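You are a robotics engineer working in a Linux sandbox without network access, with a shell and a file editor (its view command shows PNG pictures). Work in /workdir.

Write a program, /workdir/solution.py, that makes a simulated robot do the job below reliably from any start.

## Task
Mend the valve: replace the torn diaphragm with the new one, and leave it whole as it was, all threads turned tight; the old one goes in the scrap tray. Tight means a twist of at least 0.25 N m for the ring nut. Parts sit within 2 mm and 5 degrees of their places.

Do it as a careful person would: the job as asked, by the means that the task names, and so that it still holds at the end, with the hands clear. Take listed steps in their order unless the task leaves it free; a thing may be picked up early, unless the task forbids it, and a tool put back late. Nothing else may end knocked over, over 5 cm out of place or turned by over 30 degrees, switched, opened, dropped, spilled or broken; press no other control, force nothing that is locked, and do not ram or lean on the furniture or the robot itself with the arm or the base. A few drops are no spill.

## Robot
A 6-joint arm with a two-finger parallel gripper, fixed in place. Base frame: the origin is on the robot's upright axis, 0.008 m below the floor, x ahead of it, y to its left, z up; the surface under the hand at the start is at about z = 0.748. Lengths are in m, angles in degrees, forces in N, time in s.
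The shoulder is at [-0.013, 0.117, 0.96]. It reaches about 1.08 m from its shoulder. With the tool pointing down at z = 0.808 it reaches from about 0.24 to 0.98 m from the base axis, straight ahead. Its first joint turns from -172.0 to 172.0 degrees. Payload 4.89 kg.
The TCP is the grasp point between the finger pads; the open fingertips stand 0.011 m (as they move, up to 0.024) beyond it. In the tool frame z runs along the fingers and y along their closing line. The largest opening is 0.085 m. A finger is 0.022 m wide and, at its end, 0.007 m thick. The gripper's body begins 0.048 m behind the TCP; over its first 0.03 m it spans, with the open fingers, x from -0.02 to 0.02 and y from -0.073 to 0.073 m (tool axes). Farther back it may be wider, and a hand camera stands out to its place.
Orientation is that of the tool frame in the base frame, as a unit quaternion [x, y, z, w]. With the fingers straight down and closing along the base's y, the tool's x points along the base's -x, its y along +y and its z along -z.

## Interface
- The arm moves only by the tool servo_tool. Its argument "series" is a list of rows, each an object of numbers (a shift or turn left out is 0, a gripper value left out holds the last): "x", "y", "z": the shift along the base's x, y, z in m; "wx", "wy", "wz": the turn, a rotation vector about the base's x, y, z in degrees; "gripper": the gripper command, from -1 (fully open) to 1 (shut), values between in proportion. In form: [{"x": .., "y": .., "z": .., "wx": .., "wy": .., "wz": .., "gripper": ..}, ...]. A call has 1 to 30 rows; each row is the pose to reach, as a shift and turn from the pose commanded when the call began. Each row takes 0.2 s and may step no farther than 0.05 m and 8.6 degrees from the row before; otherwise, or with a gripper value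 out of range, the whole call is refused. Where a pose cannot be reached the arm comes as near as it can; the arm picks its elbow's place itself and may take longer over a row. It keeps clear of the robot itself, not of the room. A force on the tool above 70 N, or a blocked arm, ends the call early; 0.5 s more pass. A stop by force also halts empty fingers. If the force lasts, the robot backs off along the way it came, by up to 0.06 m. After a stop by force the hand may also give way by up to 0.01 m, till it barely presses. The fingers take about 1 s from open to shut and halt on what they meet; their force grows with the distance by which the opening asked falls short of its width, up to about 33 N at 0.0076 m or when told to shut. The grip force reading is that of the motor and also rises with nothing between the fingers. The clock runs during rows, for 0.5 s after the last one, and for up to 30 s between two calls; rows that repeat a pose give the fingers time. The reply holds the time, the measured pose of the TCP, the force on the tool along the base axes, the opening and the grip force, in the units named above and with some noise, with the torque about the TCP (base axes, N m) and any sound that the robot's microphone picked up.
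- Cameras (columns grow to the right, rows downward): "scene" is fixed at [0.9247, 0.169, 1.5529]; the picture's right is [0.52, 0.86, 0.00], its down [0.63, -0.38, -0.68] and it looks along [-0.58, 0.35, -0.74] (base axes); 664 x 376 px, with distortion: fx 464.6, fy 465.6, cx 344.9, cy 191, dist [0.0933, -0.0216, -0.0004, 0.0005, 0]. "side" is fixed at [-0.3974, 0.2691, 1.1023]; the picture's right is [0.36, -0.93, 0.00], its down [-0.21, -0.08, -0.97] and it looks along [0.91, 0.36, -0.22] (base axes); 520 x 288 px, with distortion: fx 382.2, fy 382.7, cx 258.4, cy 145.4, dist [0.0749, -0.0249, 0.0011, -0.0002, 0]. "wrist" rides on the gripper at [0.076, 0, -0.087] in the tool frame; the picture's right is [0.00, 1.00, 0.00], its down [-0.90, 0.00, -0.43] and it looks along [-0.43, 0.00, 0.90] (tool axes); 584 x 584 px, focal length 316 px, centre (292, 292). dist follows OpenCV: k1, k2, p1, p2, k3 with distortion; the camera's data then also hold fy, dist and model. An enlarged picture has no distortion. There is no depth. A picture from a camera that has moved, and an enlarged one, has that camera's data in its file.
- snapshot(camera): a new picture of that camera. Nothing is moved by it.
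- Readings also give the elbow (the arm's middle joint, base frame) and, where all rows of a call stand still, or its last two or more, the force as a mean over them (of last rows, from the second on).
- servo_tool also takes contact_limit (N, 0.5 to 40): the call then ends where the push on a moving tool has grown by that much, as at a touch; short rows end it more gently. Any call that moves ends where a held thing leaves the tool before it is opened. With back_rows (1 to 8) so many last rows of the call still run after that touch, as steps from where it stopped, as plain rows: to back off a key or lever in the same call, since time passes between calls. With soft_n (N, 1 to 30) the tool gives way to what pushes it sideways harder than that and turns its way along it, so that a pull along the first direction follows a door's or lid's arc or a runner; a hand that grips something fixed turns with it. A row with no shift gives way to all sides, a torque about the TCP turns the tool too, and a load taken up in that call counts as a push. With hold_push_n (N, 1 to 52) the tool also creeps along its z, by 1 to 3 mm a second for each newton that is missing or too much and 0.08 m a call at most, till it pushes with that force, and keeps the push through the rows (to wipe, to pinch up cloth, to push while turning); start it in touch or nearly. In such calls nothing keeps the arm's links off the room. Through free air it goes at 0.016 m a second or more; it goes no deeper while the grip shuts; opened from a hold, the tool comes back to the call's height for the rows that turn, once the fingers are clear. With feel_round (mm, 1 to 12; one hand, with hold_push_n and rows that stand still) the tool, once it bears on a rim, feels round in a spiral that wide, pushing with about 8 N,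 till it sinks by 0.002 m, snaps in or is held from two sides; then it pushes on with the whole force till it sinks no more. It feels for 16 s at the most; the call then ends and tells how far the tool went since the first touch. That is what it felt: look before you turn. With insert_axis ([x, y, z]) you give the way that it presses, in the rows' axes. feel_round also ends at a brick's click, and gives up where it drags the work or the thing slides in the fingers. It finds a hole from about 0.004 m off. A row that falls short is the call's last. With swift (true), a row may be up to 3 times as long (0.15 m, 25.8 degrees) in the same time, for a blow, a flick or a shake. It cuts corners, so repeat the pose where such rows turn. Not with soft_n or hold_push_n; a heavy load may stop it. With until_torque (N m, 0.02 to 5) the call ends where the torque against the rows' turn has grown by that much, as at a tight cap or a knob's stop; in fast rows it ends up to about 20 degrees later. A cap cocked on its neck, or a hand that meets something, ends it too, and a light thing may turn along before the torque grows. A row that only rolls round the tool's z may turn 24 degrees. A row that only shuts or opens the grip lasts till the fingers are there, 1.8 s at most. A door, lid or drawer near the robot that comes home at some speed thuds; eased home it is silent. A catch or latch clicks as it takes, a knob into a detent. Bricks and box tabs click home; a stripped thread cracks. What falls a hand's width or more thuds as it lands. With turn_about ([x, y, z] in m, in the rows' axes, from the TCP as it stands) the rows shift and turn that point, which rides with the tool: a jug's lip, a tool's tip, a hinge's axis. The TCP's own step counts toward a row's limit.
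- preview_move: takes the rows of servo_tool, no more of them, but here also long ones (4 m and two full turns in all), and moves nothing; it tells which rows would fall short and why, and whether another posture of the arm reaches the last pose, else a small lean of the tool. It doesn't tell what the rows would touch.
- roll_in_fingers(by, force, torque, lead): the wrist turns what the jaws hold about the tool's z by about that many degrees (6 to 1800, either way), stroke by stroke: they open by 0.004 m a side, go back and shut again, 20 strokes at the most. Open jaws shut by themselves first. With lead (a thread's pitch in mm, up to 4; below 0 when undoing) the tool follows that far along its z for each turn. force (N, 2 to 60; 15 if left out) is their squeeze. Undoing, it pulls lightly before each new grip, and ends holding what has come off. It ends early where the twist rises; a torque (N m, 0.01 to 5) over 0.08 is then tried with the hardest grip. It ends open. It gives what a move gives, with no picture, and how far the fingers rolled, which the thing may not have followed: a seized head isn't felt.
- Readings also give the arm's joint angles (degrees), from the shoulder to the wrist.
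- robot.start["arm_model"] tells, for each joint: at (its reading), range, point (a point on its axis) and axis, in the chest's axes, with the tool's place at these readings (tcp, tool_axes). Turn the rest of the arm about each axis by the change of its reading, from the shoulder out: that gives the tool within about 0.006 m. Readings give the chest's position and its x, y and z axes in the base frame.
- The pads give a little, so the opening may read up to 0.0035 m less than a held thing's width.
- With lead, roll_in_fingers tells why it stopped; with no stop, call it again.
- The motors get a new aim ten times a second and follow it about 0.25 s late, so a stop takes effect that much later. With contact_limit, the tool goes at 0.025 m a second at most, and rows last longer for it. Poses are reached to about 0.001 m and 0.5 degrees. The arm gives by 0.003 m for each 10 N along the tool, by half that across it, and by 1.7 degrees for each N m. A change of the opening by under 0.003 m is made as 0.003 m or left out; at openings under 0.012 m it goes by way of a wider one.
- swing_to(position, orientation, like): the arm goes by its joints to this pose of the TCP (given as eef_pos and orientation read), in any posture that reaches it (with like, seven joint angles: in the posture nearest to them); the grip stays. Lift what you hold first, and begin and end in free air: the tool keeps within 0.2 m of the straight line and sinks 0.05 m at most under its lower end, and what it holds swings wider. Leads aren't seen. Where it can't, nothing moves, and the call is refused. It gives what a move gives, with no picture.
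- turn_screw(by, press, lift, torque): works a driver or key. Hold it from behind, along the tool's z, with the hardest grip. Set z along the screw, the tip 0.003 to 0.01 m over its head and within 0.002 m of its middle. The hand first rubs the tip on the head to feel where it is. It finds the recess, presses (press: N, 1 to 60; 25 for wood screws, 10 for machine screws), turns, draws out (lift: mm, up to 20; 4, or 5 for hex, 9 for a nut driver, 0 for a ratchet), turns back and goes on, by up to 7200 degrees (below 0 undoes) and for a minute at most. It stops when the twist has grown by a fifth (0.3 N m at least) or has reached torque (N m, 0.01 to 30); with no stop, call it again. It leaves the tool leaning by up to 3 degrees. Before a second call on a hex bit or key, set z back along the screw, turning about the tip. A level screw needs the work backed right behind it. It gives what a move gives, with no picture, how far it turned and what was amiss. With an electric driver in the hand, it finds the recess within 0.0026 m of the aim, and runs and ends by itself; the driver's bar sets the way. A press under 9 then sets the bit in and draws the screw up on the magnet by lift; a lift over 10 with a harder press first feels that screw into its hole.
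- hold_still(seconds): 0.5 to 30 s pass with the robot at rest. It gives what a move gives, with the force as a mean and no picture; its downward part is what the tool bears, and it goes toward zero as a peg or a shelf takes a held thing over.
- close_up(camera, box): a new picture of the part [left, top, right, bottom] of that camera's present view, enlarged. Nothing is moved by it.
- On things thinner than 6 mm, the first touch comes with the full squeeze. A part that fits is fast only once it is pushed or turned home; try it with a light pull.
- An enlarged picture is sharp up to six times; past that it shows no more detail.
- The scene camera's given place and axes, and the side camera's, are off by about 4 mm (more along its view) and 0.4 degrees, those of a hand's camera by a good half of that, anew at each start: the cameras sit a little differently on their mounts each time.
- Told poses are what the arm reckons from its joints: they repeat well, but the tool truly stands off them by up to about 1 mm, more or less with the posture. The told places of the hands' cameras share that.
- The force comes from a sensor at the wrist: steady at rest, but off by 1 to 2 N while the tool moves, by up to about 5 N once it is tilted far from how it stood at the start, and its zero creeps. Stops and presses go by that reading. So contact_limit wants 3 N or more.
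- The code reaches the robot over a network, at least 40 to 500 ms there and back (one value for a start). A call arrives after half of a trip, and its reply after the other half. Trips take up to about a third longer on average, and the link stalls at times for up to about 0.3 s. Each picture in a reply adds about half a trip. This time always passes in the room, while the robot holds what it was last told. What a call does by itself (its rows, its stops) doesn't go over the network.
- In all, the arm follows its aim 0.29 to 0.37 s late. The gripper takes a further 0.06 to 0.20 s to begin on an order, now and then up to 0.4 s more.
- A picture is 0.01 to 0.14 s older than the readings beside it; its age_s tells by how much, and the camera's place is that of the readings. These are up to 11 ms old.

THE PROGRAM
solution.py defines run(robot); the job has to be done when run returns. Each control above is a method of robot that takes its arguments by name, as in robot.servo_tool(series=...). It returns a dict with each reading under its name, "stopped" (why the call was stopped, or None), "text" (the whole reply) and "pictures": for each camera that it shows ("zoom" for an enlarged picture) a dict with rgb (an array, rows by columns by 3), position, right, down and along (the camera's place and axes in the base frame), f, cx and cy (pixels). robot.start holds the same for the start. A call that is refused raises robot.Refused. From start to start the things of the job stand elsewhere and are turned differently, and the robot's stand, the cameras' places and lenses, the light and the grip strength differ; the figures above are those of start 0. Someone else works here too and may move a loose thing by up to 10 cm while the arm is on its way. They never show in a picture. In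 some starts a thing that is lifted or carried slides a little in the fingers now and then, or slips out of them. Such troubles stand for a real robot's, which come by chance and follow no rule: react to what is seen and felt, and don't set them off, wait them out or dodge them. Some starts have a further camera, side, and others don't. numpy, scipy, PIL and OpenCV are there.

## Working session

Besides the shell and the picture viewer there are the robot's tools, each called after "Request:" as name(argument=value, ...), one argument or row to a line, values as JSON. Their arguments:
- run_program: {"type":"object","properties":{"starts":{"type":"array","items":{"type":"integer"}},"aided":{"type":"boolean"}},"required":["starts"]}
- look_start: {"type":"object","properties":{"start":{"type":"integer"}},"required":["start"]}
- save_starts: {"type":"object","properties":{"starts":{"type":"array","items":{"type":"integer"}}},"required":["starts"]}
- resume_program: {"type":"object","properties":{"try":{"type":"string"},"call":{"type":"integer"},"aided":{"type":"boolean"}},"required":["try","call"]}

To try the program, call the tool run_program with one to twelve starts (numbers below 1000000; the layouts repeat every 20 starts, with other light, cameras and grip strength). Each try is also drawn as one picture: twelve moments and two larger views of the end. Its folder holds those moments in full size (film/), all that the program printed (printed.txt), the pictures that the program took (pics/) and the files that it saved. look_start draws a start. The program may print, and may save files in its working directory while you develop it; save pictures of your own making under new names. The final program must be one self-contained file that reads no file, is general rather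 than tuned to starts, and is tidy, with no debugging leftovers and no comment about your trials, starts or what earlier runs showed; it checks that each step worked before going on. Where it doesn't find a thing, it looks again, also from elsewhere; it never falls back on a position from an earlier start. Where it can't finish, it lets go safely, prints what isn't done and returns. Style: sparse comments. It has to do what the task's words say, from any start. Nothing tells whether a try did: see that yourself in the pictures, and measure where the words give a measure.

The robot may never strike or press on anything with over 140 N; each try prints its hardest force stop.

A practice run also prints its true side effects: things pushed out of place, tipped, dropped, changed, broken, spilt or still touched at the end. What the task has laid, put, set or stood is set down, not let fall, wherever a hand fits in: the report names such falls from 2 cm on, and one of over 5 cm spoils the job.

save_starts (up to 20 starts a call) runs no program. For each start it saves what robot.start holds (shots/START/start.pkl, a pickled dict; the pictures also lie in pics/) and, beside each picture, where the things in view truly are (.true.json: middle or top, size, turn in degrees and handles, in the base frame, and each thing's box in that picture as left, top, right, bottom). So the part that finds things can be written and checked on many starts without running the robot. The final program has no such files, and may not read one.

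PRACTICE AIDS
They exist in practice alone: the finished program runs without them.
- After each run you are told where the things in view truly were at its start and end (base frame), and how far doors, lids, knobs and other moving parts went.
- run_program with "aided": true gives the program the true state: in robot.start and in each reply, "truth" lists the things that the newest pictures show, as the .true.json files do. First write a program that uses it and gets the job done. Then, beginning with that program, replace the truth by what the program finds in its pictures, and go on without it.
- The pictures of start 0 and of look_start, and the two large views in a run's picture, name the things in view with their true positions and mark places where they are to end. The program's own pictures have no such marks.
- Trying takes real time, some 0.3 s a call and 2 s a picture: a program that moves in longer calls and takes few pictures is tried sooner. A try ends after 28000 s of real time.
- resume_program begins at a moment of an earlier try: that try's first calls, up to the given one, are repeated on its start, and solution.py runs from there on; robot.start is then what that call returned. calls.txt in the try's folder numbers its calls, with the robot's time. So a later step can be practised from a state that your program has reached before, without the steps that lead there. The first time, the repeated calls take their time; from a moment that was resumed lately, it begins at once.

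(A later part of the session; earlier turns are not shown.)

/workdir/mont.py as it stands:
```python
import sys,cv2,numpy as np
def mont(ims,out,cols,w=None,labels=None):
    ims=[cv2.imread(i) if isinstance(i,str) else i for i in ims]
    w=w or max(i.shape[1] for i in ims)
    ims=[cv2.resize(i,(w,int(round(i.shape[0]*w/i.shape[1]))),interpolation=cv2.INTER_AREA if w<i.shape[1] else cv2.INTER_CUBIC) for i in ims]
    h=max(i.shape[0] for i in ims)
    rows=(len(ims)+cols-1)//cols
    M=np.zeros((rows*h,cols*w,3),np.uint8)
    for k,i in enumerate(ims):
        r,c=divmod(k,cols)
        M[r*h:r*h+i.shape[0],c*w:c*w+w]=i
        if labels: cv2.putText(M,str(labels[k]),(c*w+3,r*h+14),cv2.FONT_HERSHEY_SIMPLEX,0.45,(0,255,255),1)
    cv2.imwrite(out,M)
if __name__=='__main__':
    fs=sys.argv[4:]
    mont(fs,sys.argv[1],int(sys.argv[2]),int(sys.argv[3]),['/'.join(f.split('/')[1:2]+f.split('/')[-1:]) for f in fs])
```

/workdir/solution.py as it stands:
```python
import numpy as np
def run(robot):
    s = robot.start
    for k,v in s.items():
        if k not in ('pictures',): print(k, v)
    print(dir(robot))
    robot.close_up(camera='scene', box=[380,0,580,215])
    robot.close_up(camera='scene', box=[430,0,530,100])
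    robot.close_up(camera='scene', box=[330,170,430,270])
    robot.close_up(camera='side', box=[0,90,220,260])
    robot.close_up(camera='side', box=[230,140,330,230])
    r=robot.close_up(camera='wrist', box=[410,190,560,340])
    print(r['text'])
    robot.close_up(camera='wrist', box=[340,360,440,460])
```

View /workdir/tmp/m.png

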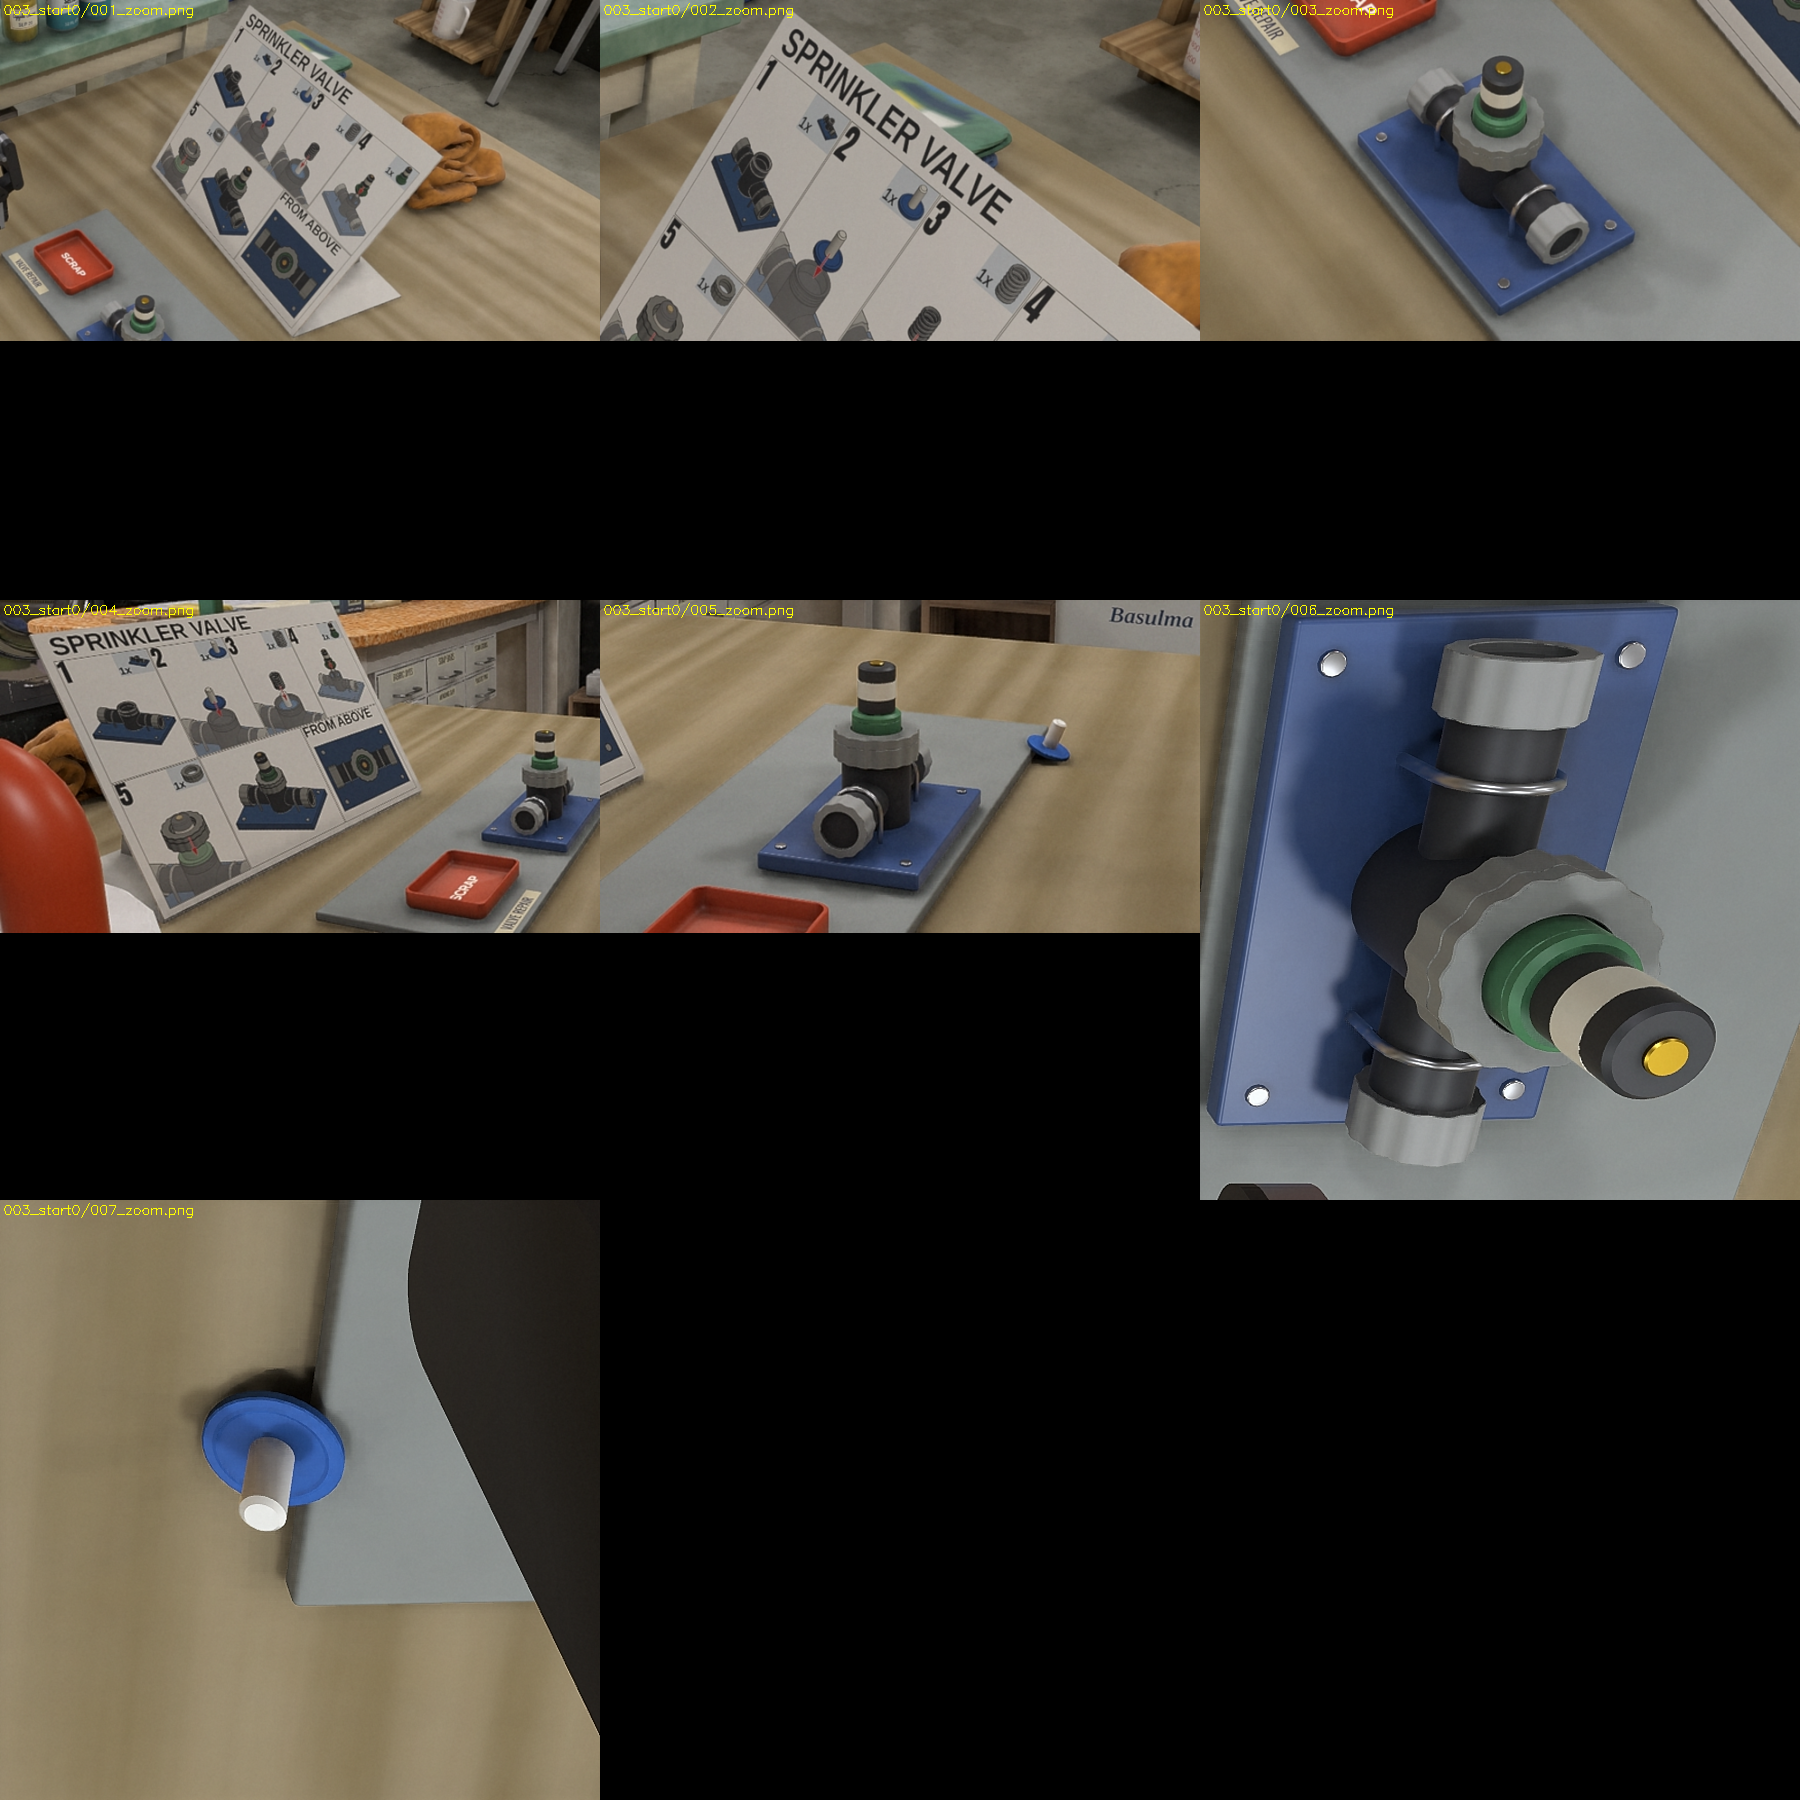

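View /workdir/tmp/sc.png

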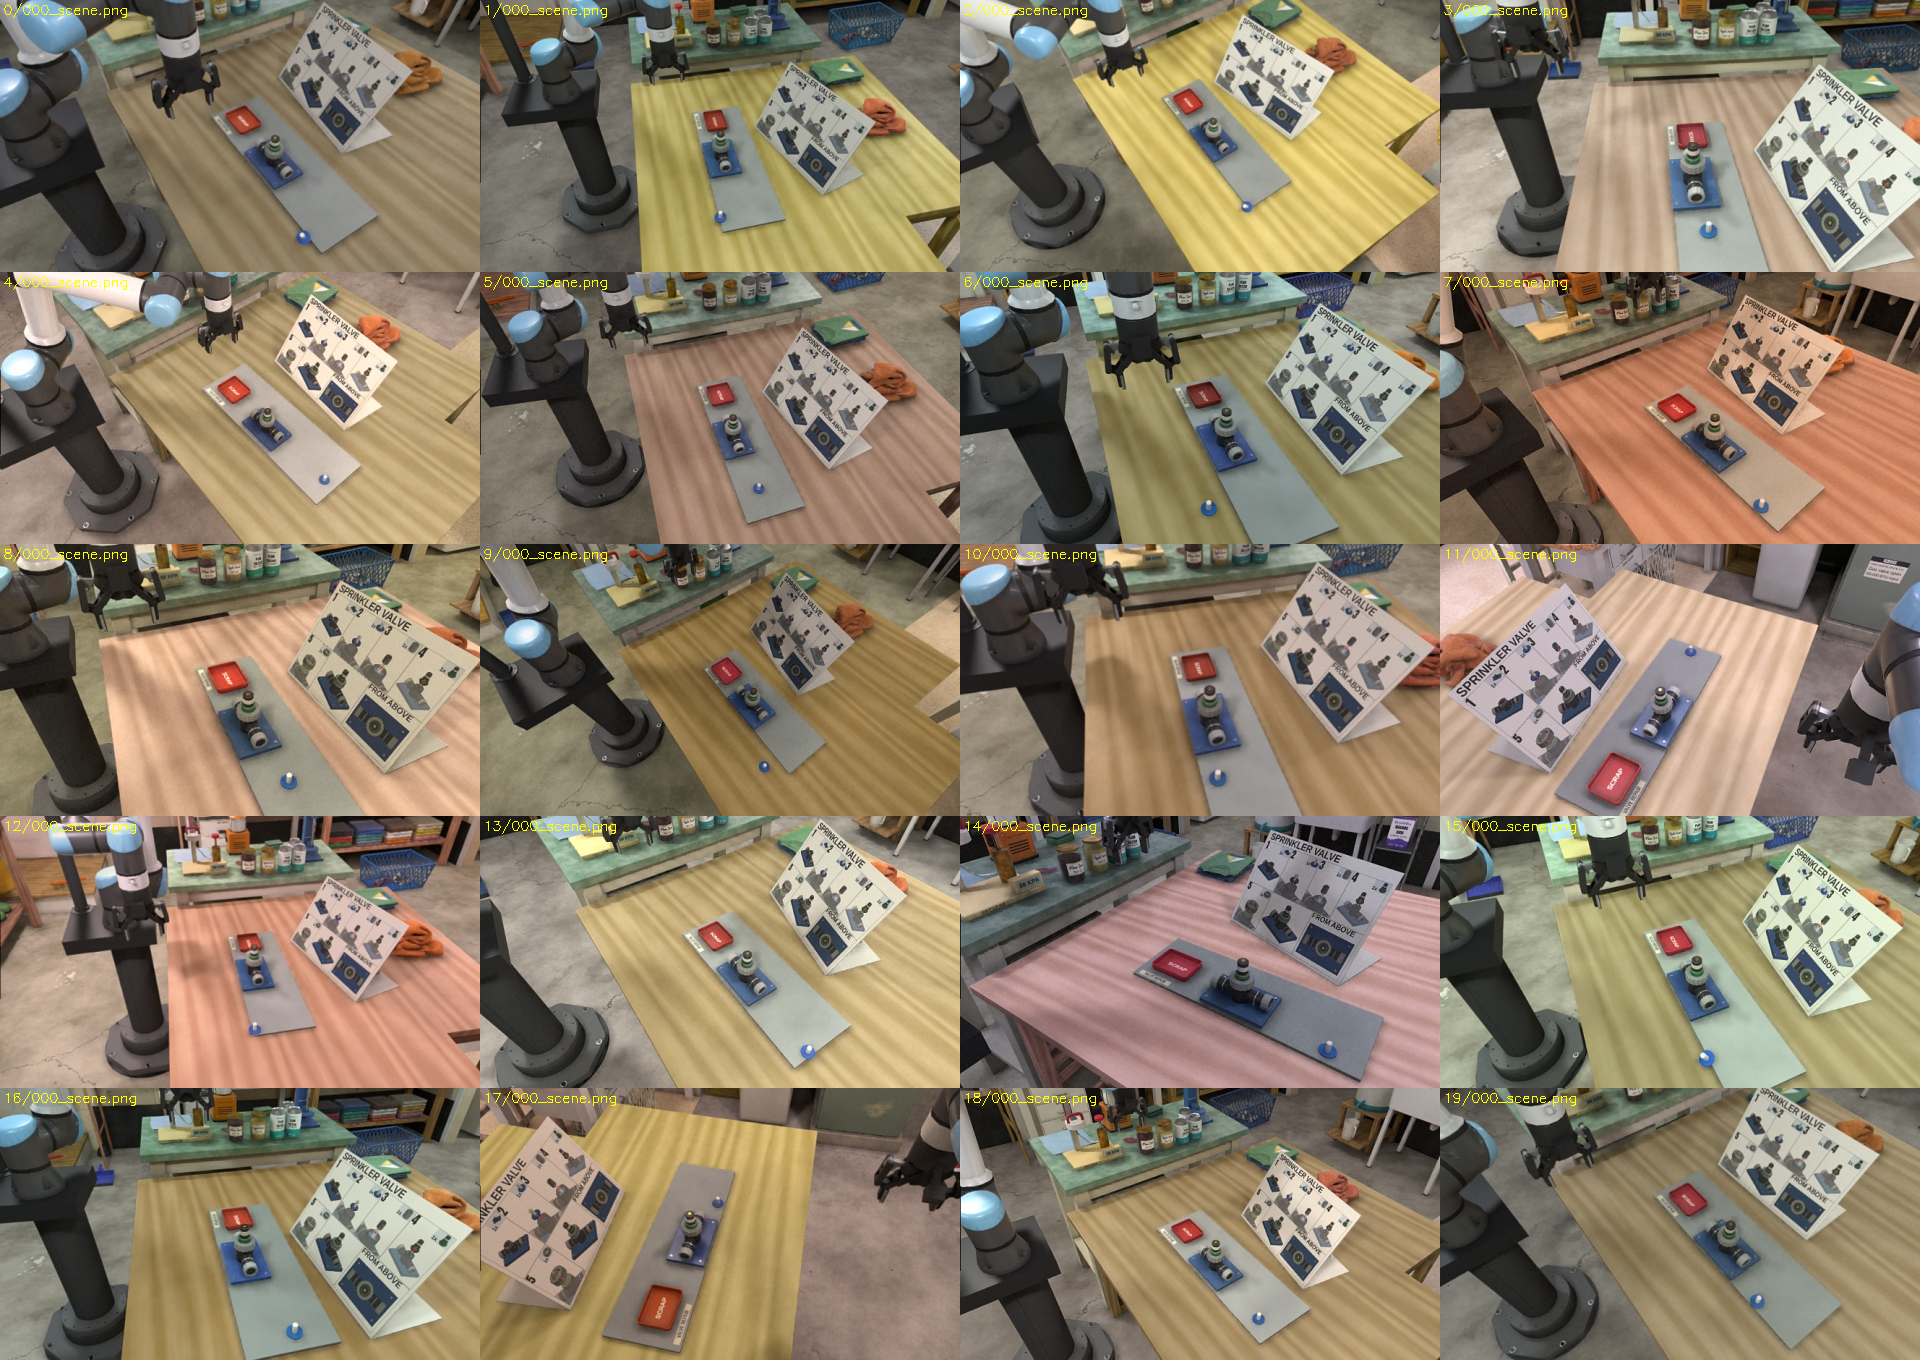

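```bash
cd /workdir; cat > tab.py <<'EOF'
import json,pickle,glob
import numpy as np
N=['diaphragm','ring nut','valve bonnet','scrap tray','sprinkler valve body','valve repair board']
for s in range(20):
    d=pickle.load(open(f'shots/{s}/start.pkl','rb'))
    T={}
    for c in d['pictures']:
        j=json.load(open(f'shots/{s}/pics/000_{c}.true.json'))
        for t in j['things']:
            if 'centre' in t: T.setdefault(t['name'],[t,[]])[1].append(c[:2])
    print('==',s,d['eef_pos'],d['joint angles'],{c:(p['rgb'].shape[:2],round(p['f'])) for c,p in d['pictures'].items()},[k for k in T if k not in N][:3])
    print('    ',' | '.join('%s %s %s y%d t%d'%(k[-6:],T[k][0]['centre'],T[k][0]['size'][:2] if k in N[3::2] else T[k][0]['size'][0],T[k][0]['yaw'],T[k][0]['tilt']) for k in [N[0],N[1],N[3],N[5]] if k in T))
EOF
python3 tab.py;  python3 mont.py tmp/wr.png 5 380 $(for i in $(seq 0 19); do echo shots/$i/pics/000_wrist.png; done); cat runs/003_start0/pics/006_zoom.json; cat runs/003_start0/calls.txt
```

```text
== 0 [0.3705, 0.3517, 1.0383] [32.0, -3.8, 0.0, 109.2, 105.4, 90.0, 32.0] {'scene': ((376, 664), 465), 'wrist': ((584, 584), 316), 'side': ((288, 520), 382)} []
     phragm [0.659, 0.49, 0.766] 0.035 y24 t21 | ng nut [0.428, 0.557, 0.823] 0.055 y2 t0 | p tray [0.229, 0.57, 0.767] [0.105, 0.083] y2 t0 |  board [0.427, 0.596, 0.753] [0.569, 0.196] y2 t0
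== 1 [0.4468, 0.4416, 1.0633] [35.6, 11.7, 0.0, 88.7, 100.4, 90.0, 35.6] {'scene': ((376, 664), 498), 'wrist': ((584, 584), 316), 'side': ((288, 520), 382)} []
     phragm [0.798, 0.548, 0.766] 0.04 y155 t0 | ng nut [0.541, 0.6, 0.825] 0.063 y1 t0 | p tray [0.325, 0.615, 0.762] [0.117, 0.084] y1 t0 |  board [0.54, 0.641, 0.747] [0.617, 0.208] y1 t0
== 2 [0.3414, 0.4704, 1.0759] [44.9, 6.0, 0.0, 93.5, 99.6, 90.0, 44.9] {'scene': ((376, 664), 498), 'wrist': ((584, 584), 316), 'side': ((288, 520), 374)} []
     phragm [0.77, 0.659, 0.752] 0.038 y-179 t29 | ng nut [0.478, 0.701, 0.811] 0.059 y5 t0 | p tray [0.269, 0.703, 0.751] [0.106, 0.086] y5 t0
== 3 [0.5177, 0.2887, 1.0395] [17.9, 6.2, 0.0, 98.8, 104.9, 90.0, 18.0] {'scene': ((376, 664), 498), 'wrist': ((584, 584), 316), 'side': ((288, 520), 382)} []
     phragm [0.779, 0.649, 0.757] 0.041 y-117 t0 | ng nut [0.622, 0.632, 0.818] 0.064 y-1 t0
== 4 [0.3408, 0.5448, 1.0509] [50.1, 15.5, 0.0, 85.8, 101.3, 90.0, 50.1] {'scene': ((376, 664), 498), 'wrist': ((584, 584), 316), 'side': ((288, 520), 382)} []
     phragm [0.792, 0.644, 0.77] 0.035 y143 t0 | ng nut [0.528, 0.599, 0.822] 0.055 y7 t0 | p tray [0.312, 0.595, 0.767] [0.104, 0.093] y7 t0 |  board [0.523, 0.642, 0.752] [0.617, 0.216] y7 t0
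== 5 [0.3381, 0.3615, 1.082] [35.4, -6.9, 0.0, 105.4, 98.4, 90.0, 35.4] {'scene': ((376, 664), 498), 'wrist': ((584, 584), 316), 'side': ((288, 520), 382)} []
     phragm [0.729, 0.688, 0.755] 0.037 y-56 t0 | ng nut [0.515, 0.651, 0.811] 0.058 y5 t0 | p tray [0.294, 0.649, 0.752] [0.104, 0.095] y5 t0
== 6 [0.4152, 0.3738, 1.0106] [31.4, 3.8, 0.0, 105.8, 109.7, 90.0, 31.4] {'scene': ((376, 664), 463), 'wrist': ((584, 584), 316), 'side': ((288, 520), 382)} []
     phragm [0.573, 0.469, 0.745] 0.038 y-41 t0 | ng nut [0.395, 0.564, 0.811] 0.06 y6 t0 | p tray [0.174, 0.56, 0.75] [0.104, 0.09] y6 t0 |  board [0.391, 0.603, 0.735] [0.629, 0.197] y6 t0
== 7 [0.063, 0.6239, 0.9973] [77.3, 18.8, 0.0, 89.4, 108.2, 90.0, 77.3] {'scene': ((376, 664), 429), 'wrist': ((584, 584), 316), 'side': ((288, 520), 382)} ['canning lid', 'new plum jam jar', 'new apple sauce jar']
     phragm [0.728, 0.416, 0.757] 0.037 y134 t0 | ng nut [0.516, 0.475, 0.812] 0.058 y-5 t0 | p tray [0.32, 0.512, 0.753] [0.104, 0.094] y-5 t0
== 8 [0.5075, 0.3134, 1.0666] [20.8, 6.1, 0.0, 94.8, 100.9, 90.0, 20.8] {'scene': ((376, 664), 488), 'wrist': ((584, 584), 316), 'side': ((288, 520), 382)} []
     phragm [0.766, 0.555, 0.77] 0.036 y-127 t0 | ng nut [0.592, 0.529, 0.825] 0.057 y1 t0 | p tray [0.376, 0.546, 0.767] [0.117, 0.094] y1 t0 |  board [0.592, 0.566, 0.752] [0.615, 0.187] y1 t0
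== 9 [0.1368, 0.5747, 1.0121] [69.0, 12.4, 0.0, 95.5, 107.9, 90.0, 69.1] {'scene': ((376, 664), 333), 'wrist': ((584, 584), 316), 'side': ((288, 520), 379)} ['canning lid', 'new plum jam jar', 'new apple sauce jar']
     phragm [0.855, 0.352, 0.751] 0.039 y5 t0 | ng nut [0.655, 0.48, 0.817] 0.061 y-5 t0 | p tray [0.462, 0.515, 0.754] [0.115, 0.095] y-5 t0
== 10 [0.4091, 0.2769, 1.0985] [20.9, -8.8, 0.0, 104.6, 95.8, 90.0, 20.9] {'scene': ((376, 664), 477), 'wrist': ((584, 584), 316), 'side': ((288, 520), 382)} []
     phragm [0.584, 0.482, 0.76] 0.04 y-129 t0 | ng nut [0.424, 0.498, 0.819] 0.062 y2 t0 |  board [0.423, 0.535, 0.74] [0.618, 0.187] y2 t0
== 11 [0.4211, 0.1917, 1.093] [8.8, -14.2, 0.0, 109.7, 95.5, 90.0, 8.8] {'scene': ((376, 664), 479), 'wrist': ((584, 584), 316), 'side': ((288, 520), 382)} []
     phragm [0.847, 0.624, 0.762] 0.039 y-146 t0 | ng nut [0.573, 0.595, 0.82] 0.061 y-2 t0
== 12 [0.5467, 0.1242, 1.0292] [-1.2, 1.2, 0.0, 105.7, 106.9, 90.0, -1.2] {'scene': ((376, 664), 498), 'wrist': ((584, 584), 316), 'side': ((288, 520), 382)} []
     phragm [0.721, 0.409, 0.756] 0.039 y-153 t0 | ng nut [0.46, 0.472, 0.814] 0.061 y-2 t0
== 13 [0.1312, 0.5752, 0.9979] [69.6, 13.0, 0.0, 97.0, 110.0, 90.0, 69.6] {'scene': ((376, 664), 430), 'wrist': ((584, 584), 316), 'side': ((288, 520), 382)} ['canning lid', 'jar sealer head', 'new plum jam jar']
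     phragm [0.821, 0.725, 0.755] 0.036 y161 t0 | ng nut [0.555, 0.71, 0.808] 0.056 y5 t0 | p tray [0.36, 0.714, 0.751] [0.104, 0.083] y5 t0
== 14 [0.1626, 0.5837, 1.0199] [67.0, 13.9, 0.0, 92.5, 106.2, 90.0, 66.9] {'scene': ((376, 664), 498), 'wrist': ((584, 584), 316), 'side': ((288, 520), 382)} ['canning lid', 'new plum jam jar', 'new apple sauce jar']
     phragm [0.74, 0.513, 0.76] 0.037 y51 t0 | ng nut [0.519, 0.539, 0.814] 0.058 y1 t0 | p tray [0.312, 0.555, 0.756] [0.114, 0.084] y1 t0
== 15 [0.4165, 0.4852, 1.0521] [40.8, 14.1, 0.0, 87.4, 101.4, 90.1, 40.8] {'scene': ((376, 664), 448), 'wrist': ((584, 584), 316), 'side': ((288, 520), 382)} []
     phragm [0.684, 0.583, 0.757] 0.039 y-126 t26 | ng nut [0.488, 0.641, 0.818] 0.061 y3 t0 | p tray [0.27, 0.649, 0.756] [0.11, 0.093] y3 t0 |  board [0.486, 0.679, 0.741] [0.621, 0.192] y3 t0
== 16 [0.2174, 0.5244, 1.0676] [59.1, 6.2, 0.0, 94.5, 100.7, 90.0, 59.1] {'scene': ((376, 664), 449), 'wrist': ((584, 584), 316), 'side': ((288, 520), 382)} []
     phragm [0.744, 0.714, 0.763] 0.037 y-82 t0 | ng nut [0.494, 0.641, 0.818] 0.058 y4 t0 | p tray [0.285, 0.648, 0.759] [0.104, 0.091] y4 t0
== 17 [0.5732, 0.1326, 1.0604] [-0.1, 4.0, 0.0, 98.0, 101.9, 90.0, -0.1] {'scene': ((376, 664), 498), 'wrist': ((584, 584), 316), 'side': ((288, 520), 382)} []
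     phragm [0.742, 0.576, 0.756] 0.037 y135 t0 | ng nut [0.584, 0.606, 0.811] 0.058 y2 t0
== 18 [-0.0712, 0.5396, 1.0698] [89.8, 7.2, 0.0, 93.0, 100.3, 90.1, 89.7] {'scene': ((376, 664), 498), 'wrist': ((584, 584), 316), 'side': ((288, 520), 382)} ['canning lid', 'new plum jam jar', 'jar sealer head']
     phragm [0.687, 0.568, 0.76] 0.038 y-107 t0 | ng nut [0.447, 0.574, 0.817] 0.06 y2 t0 | p tray [0.234, 0.589, 0.755] [0.104, 0.088] y2 t0
== 19 [0.3491, 0.2747, 1.0593] [23.8, -15.0, 0.0, 115.2, 100.2, 89.9, 23.8] {'scene': ((376, 664), 437), 'wrist': ((584, 584), 316), 'side': ((288, 520), 382)} []
     phragm [0.785, 0.491, 0.765] 0.04 y146 t0 | ng nut [0.614, 0.546, 0.823] 0.062 y-5 t0 | p tray [0.397, 0.586, 0.76] [0.116, 0.087] y-5 t0
{"position": [0.2951, 0.3526, 1.1249], "right": [-0.0009, 1.0, 0.0008], "down": [0.903, 0.0004, 0.4296], "along": [0.4296, 0.0011, -0.903], "f": 1230.9, "cx": -459.4, "cy": 397.1, "age_s": 0.081}1 0.1 s close_up
2 0.5 s close_up
3 0.9 s close_up
4 1.3 s close_up
5 1.7 s close_up
6 2.1 s close_up
7 2.5 s close_up
```

View /workdir/tmp/wr.png

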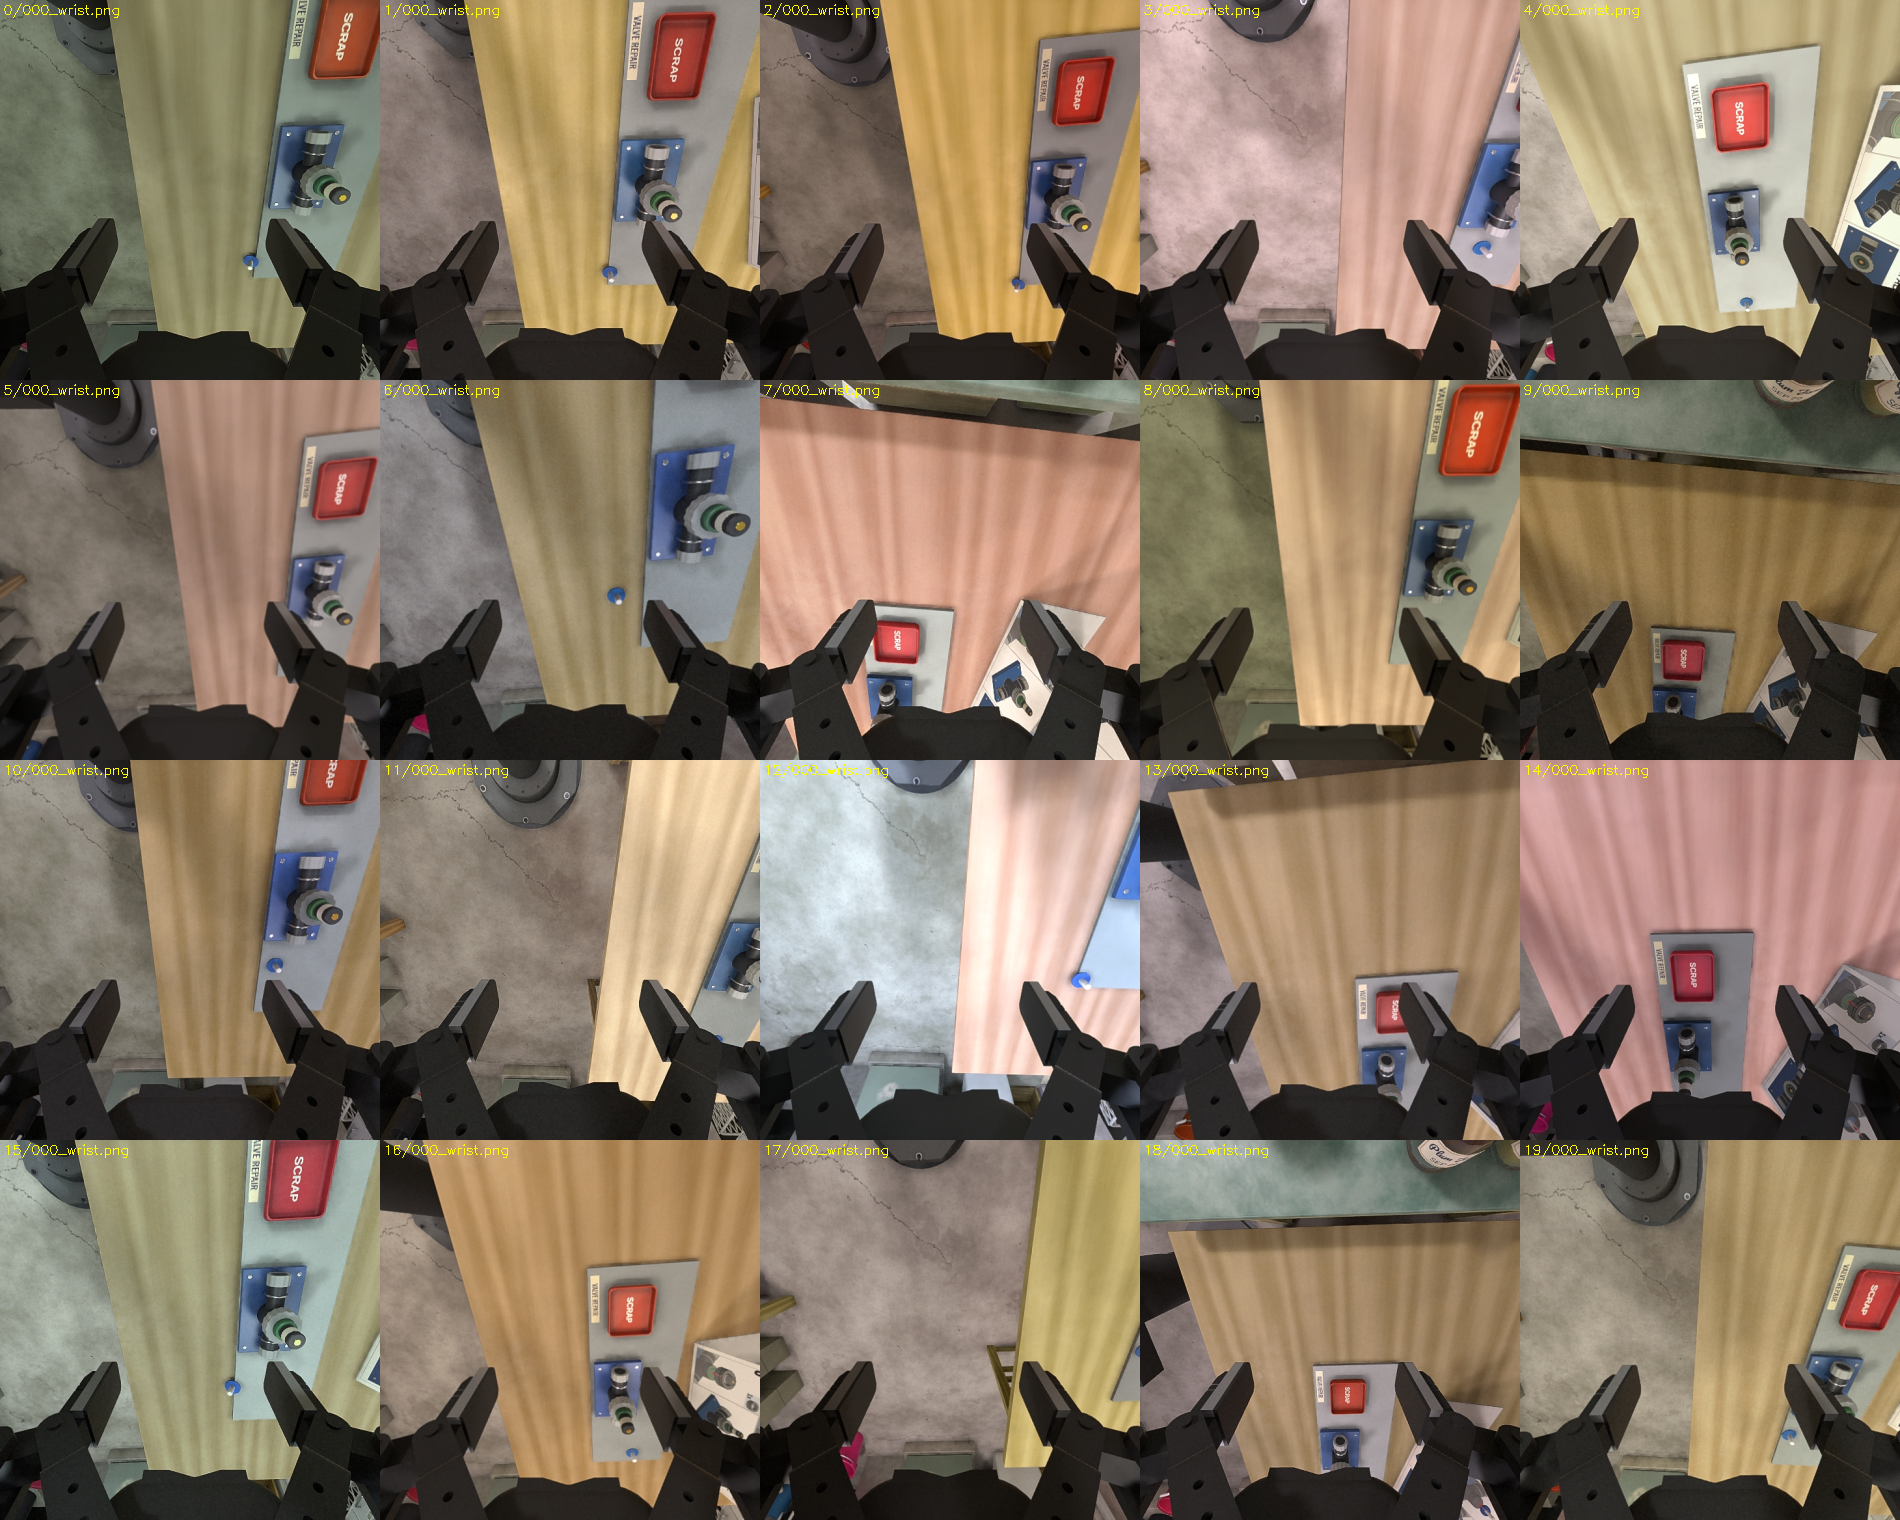

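```bash
cd /workdir; cat > exlib.py <<'EOF'
import numpy as np, cv2, pickle
from scipy.spatial.transform import Rotation as Rot
np.set_printoptions(precision=4, suppress=True, linewidth=200)
DOWN = Rot.from_quat([0,1,0,0])
def down(yaw): return Rot.from_euler('z',yaw,degrees=True)*DOWN
def gcmd(w): return float(np.clip(1-2*w/0.085,-1,1))
class A:
    def __init__(s,robot):
        s.r=robot; s.last=robot.start; s.T={}; s.note(robot.start)
    def note(s,r):
        if 'eef_pos' in r: s.last=r
        for t in r.get('truth') or []:
            if 'centre' in t: s.T[t['name']]=t
        return r
    @property
    def p(s): return np.array(s.last['eef_pos'])
    @property
    def R(s): return Rot.from_quat(s.last['orientation'])
    def show(s,tag,full=False):
        r=s.last
        if full: print(tag, ' | '.join(l for l in r['text'].split('\n') if not l.startswith(('chest','elbow'))), list(r['pictures']))
        else: print(tag,r['time'],r['eef_pos'],'F',r['contact_force'],'T',r['ft_torque'],'w',r['grip_width'],r['gripper_force'],r['stopped'],r.get('sound',''))
    def go(s,p=None,R=None,w=None,step=0.04,hold=0,**kw):
        d=np.zeros(3) if p is None else np.array(p)-s.p
        rv=np.zeros(3) if R is None else (R*s.R.inv()).as_rotvec(degrees=True)
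        n=int(max(1,np.ceil(np.linalg.norm(d)/step),np.ceil(np.linalg.norm(rv)/8)))
        n=min(n,30-hold)
        rows=[]
        for i in list(range(1,n+1))+[n]*hold:
            row=dict(zip(('x','y','z','wx','wy','wz'),map(float,np.r_[d,rv]*i/n)))
            if w is not None: row['gripper']=gcmd(w)
            rows.append(row)
        return s.note(s.r.servo_tool(series=rows,**kw))
    def grip(s,w):
        return s.note(s.r.servo_tool(series=[{'gripper':gcmd(w)},{},{}]))
    def snap(s,c='wrist'):
        r=s.note(s.r.snapshot(camera=c)); return r
    def zoom(s,P,rad,c='wrist',cam=None):
        if c=='wrist':
            st=s.r.start; k=s.k0
            Rr=s.R*s.R0.inv()
            pos=s.p+Rr.apply(np.array(k['position'])-s.p0); ax=[Rr.apply(np.array(k[a])) for a in('right','down','along')]
        else:
            k=s.cams[c]; pos=np.array(k['position']); ax=[np.array(k[a]) for a in('right','down','along')]
        v=np.array(ax)@(np.array(P)-pos)
        u=k['cx']+k['f']*v[0]/v[2]; vv=k['cy']+k['f']*v[1]/v[2]; h=k['f']*rad/v[2]
        H,W=k['rgb'].shape[:2]
        return s.note(s.r.close_up(camera=c,box=[int(max(0,u-h)),int(max(0,vv-h)),int(min(W,u+h)),int(min(H,vv+h))]))
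    def initcams(s):
        s.cams=dict(s.r.start.get('pictures') or {})
        for c in('wrist','scene','side'):
            if c not in s.cams:
                try: s.cams[c]=s.snap(c)['pictures'][c]
                except s.r.Refused: pass
        s.k0=s.cams['wrist']; s.p0=s.p; s.R0=s.R
EOF
cat > ex1.py <<'EOF'
def run(robot):
    a=A(robot); a.initcams()
    nut=a.T['ring nut']; c=np.array(nut['centre']); top=a.T['valve bonnet']['foot_top_z'][1]
    a.go([c[0],c[1],top+0.06],down(0)); a.show('above',1)
    print(a.last.keys())
    r=a.snap(); print(r.keys(), r['text'])
    a.zoom(c,0.05)
    a.go([c[0],c[1],top-0.041],contact_limit=5); a.show('down',1)
    a.snap()
    a.grip(0.0); a.show('grip',1)
    a.snap()
    for i in range(3):
        a.note(robot.roll_in_fingers(by=-360,force=30,torque=1.5,lead=-2)); a.show('roll',1)
        a.zoom(c,0.05,'side'); print(a.T['ring nut'],a.T['valve bonnet'])
        if a.last['gripper_force']>5: break
EOF
cat exlib.py ex1.py > solution.py
```

```text
(no output)
```

Request:
run_program(
  starts=[0],
  aided=true,
)

```text
start 0: the program ran to its end; ended at 110 s after 13 calls; force stops 0; side effects: none; picture: runs/004_start0/film.png
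truly, at the start (base frame, m): diaphragm middle [0.659, 0.49, 0.766], turned 24.0 degrees; valve bonnet middle [0.428, 0.557, 0.846], turned 2.0 degrees; ring nut middle [0.428, 0.557, 0.823], turned 2.0 degrees; scrap tray top [0.229, 0.57, 0.762], turned 2.0 degrees; sprinkler valve body middle [0.428, 0.557, 0.79], turned 2.0 degrees; scrap tray middle [0.229, 0.57, 0.767], turned 2.0 degrees; valve repair board middle [0.427, 0.596, 0.753], turned 2.0 degrees
truly, at the end (base frame, m): diaphragm middle [0.659, 0.49, 0.766], turned 24.0 degrees; valve bonnet middle [0.428, 0.557, 0.846], turned 2.0 degrees; ring nut middle [0.428, 0.557, 0.83], turned 2.0 degrees; scrap tray top [0.229, 0.57, 0.762], turned 2.0 degrees; sprinkler valve body middle [0.428, 0.557, 0.79], turned 2.0 degrees; valve repair board middle [0.427, 0.596, 0.753], turned 2.0 degrees; scrap tray middle [0.229, 0.57, 0.767], turned 2.0 degrees; valve leaflet middle [0.303, 0.884, 0.881], turned -7.0 degrees
, 0.5568, 0.8358] | orientation: [0.001, 1.0, 0.0, 0.0] | contact_force: [0.1, 0.8, -0.3] | ft_torque: [-0.09, 0.03, 0.01] | grip_width: 0.0852 | gripper_force: 0.1 | joint angles: [44.9, 34.2, 0.0, 92.3, 126.5, 90.0, 45.0] | joints allow a turn about the tool's z of: [130.0, -220.0] []
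grip time: 10.3 | eef_pos: [0.4282, 0.5567, 0.8362] | orientation: [0.001, 1.0, -0.001, 0.0] | contact_force: [0.0, 0.4, 0.2] | mean force: [0.15, 0.47, -0.06] | ft_torque: [-0.05, 0.02, 0.0] | grip_width: 0.0549 | gripper_force: 32.3 | joint angles: [45.0, 34.2, 0.0, 92.3, 126.4, 90.1, 45.0] | joints allow a turn about the tool's z of: [130.0, -220.0] []
roll time: 37.1 | eef_pos: [0.428, 0.5566, 0.8388] | orientation: [1.0, -0.001, 0.001, -0.004] | contact_force: [1.1, -0.4, -0.8] | mean force: [1.17, -0.36, -0.71] | ft_torque: [0.07, 0.17, -0.02] | grip_width: 0.0693 | gripper_force: 0.0 | joint angles: [44.9, 33.9, 0.0, 92.6, 126.7, 89.8, -135.1] | fingers rolled: -360.0 | strokes: 3 []
{'name': 'ring nut', 'centre': [0.429, 0.557, 0.825], 'size': [0.055, 0.055, 0.019], 'yaw': 1.0, 'tilt': 0, 'foot_top_z': [0.816, 0.835]} {'name': 'valve bonnet', 'centre': [0.429, 0.557, 0.846], 'size': [0.044, 0.044, 0.06], 'yaw': 2.0, 'tilt': 0, 'foot_top_z': [0.816, 0.876]}
roll time: 73.1 | eef_pos: [0.428, 0.5569, 0.8414] | orientation: [1.0, 0.001, -0.003, 0.006] | contact_force: [-0.1, 0.1, 0.1] | mean force: [-0.24, 0.28, 0.22] | ft_torque: [-0.01, 0.01, 0.0] | grip_width: 0.0693 | gripper_force: 0.1 | joint angles: [45.1, 34.0, 0.0, 91.4, 124.8, 90.3, -135.0] | fingers rolled: -360.0 | strokes: 3 []
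{'name': 'ring nut', 'centre': [0.428, 0.557, 0.828], 'size': [0.055, 0.055, 0.019], 'yaw': 1.0, 'tilt': 0, 'foot_top_z': [0.818, 0.837]} {'name': 'valve bonnet', 'centre': [0.428, 0.557, 0.846], 'size': [0.044, 0.044, 0.06], 'yaw': 2.0, 'tilt': 0, 'foot_top_z': [0.816, 0.876]}
roll time: 109.1 | eef_pos: [0.4287, 0.5566, 0.8437] | orientation: [1.0, 0.005, 0.0, -0.004] | contact_force: [0.2, 0.2, -0.4] | mean force: [0.22, 0.04, -0.57] | ft_torque: [-0.02, 0.04, 0.0] | grip_width: 0.0693 | gripper_force: 0.1 | joint angles: [44.8, 33.5, 0.0, 92.3, 126.1, 89.7, -135.8] | fingers rolled: -360.0 | strokes: 3 []
{'name': 'ring nut', 'centre': [0.428, 0.557, 0.83], 'size': [0.055, 0.055, 0.019], 'yaw': 2.0, 'tilt': 0, 'foot_top_z': [0.821, 0.839]} {'name': 'valve bonnet', 'centre': [0.428, 0.557, 0.846], 'size': [0.044, 0.044, 0.06], 'yaw': 2.0, 'tilt': 0, 'foot_top_z': [0.816, 0.876]}
```

```bash
cd /workdir; head -c 2500 runs/004_start0/printed.txt; cat runs/004_start0/calls.txt; ls runs/004_start0/pics; python3 mont.py tmp/m.png 3 560 runs/004_start0/pics/00[1-9]*.png runs/004_start0/pics/01[0-9]*.png
```

```text
above time: 2.0 | eef_pos: [0.4273, 0.5575, 0.9353] | orientation: [0.001, 1.0, -0.002, 0.0] | contact_force: [0.4, 0.7, 0.2] | ft_torque: [-0.08, 0.06, 0.01] | grip_width: 0.0852 | gripper_force: 0.1 | joint angles: [45.1, 27.5, 0.0, 86.4, 113.8, 90.1, 45.1] | joints allow a turn about the tool's z of: [130.0, -220.0] []
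dict_keys(['stopped', 'text', 'time', 'eef_pos', 'orientation', 'contact_force', 'ft_torque', 'grip_width', 'gripper_force', 'joint angles', 'elbow', "joints allow a turn about the tool's z of", 'chest position', 'chest axes', 'truth', 'pictures'])
dict_keys(['stopped', 'text', 'taken', 'truth', 'pictures']) taken
down time: 7.8 | eef_pos: [0.4282, 0.5568, 0.8358] | orientation: [0.001, 1.0, 0.0, 0.0] | contact_force: [0.1, 0.8, -0.3] | ft_torque: [-0.09, 0.03, 0.01] | grip_width: 0.0852 | gripper_force: 0.1 | joint angles: [44.9, 34.2, 0.0, 92.3, 126.5, 90.0, 45.0] | joints allow a turn about the tool's z of: [130.0, -220.0] []
grip time: 10.3 | eef_pos: [0.4282, 0.5567, 0.8362] | orientation: [0.001, 1.0, -0.001, 0.0] | contact_force: [0.0, 0.4, 0.2] | mean force: [0.15, 0.47, -0.06] | ft_torque: [-0.05, 0.02, 0.0] | grip_width: 0.0549 | gripper_force: 32.3 | joint angles: [45.0, 34.2, 0.0, 92.3, 126.4, 90.1, 45.0] | joints allow a turn about the tool's z of: [130.0, -220.0] []
roll time: 37.1 | eef_pos: [0.428, 0.5566, 0.8388] | orientation: [1.0, -0.001, 0.001, -0.004] | contact_force: [1.1, -0.4, -0.8] | mean force: [1.17, -0.36, -0.71] | ft_torque: [0.07, 0.17, -0.02] | grip_width: 0.0693 | gripper_force: 0.0 | joint angles: [44.9, 33.9, 0.0, 92.6, 126.7, 89.8, -135.1] | fingers rolled: -360.0 | strokes: 3 []
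{'name': 'ring nut', 'centre': [0.429, 0.557, 0.825], 'size': [0.055, 0.055, 0.019], 'yaw': 1.0, 'tilt': 0, 'foot_top_z': [0.816, 0.835]} {'name': 'valve bonnet', 'centre': [0.429, 0.557, 0.846], 'size': [0.044, 0.044, 0.06], 'yaw': 2.0, 'tilt': 0, 'foot_top_z': [0.816, 0.876]}
roll time: 73.1 | eef_pos: [0.428, 0.5569, 0.8414] | orientation: [1.0, 0.001, -0.003, 0.006] | contact_force: [-0.1, 0.1, 0.1] | mean force: [-0.24, 0.28, 0.22] | ft_torque: [-0.01, 0.01, 0.0] | grip_width: 0.0693 | gripper_force: 0.1 | joint angles: [45.1, 34.0, 0.0, 91.4, 124.8, 90.3, -135.0] | fingers rolled: -360.0 | strokes: 3 []
{'name': 'ring nut', 'centre': [0.428, 0.557, 0.828], 'size': [0.055, 0.055, 0.019], 'yaw': 1.0, 'tilt': 0, 'foot_top_z': [0.818, 0.837]} {'name': 'valve bonnet', 'centre': [0.428, 0.557, 0.846], 'size': [0.044, 0.044, 0.01 2.0 s servo_tool
2 2.2 s snapshot
3 2.7 s close_up
4 7.8 s servo_tool
5 8.1 s snapshot
6 10.3 s servo_tool
7 10.6 s snapshot
8 37.1 s roll_in_fingers
9 37.4 s close_up
10 73.1 s roll_in_fingers
11 73.4 s close_up
12 109.1 s roll_in_fingers
13 109.4 s close_up
000_scene.json
000_scene.png
000_side.json
000_side.png
000_wrist.json
000_wrist.png
002_wrist.json
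002_wrist.png
003_zoom.json
003_zoom.png
006_wrist.json
006_wrist.png
008_wrist.json
008_wrist.png
011_zoom.json
011_zoom.png
014_zoom.json
014_zoom.png
017_zoom.json
017_zoom.png
```

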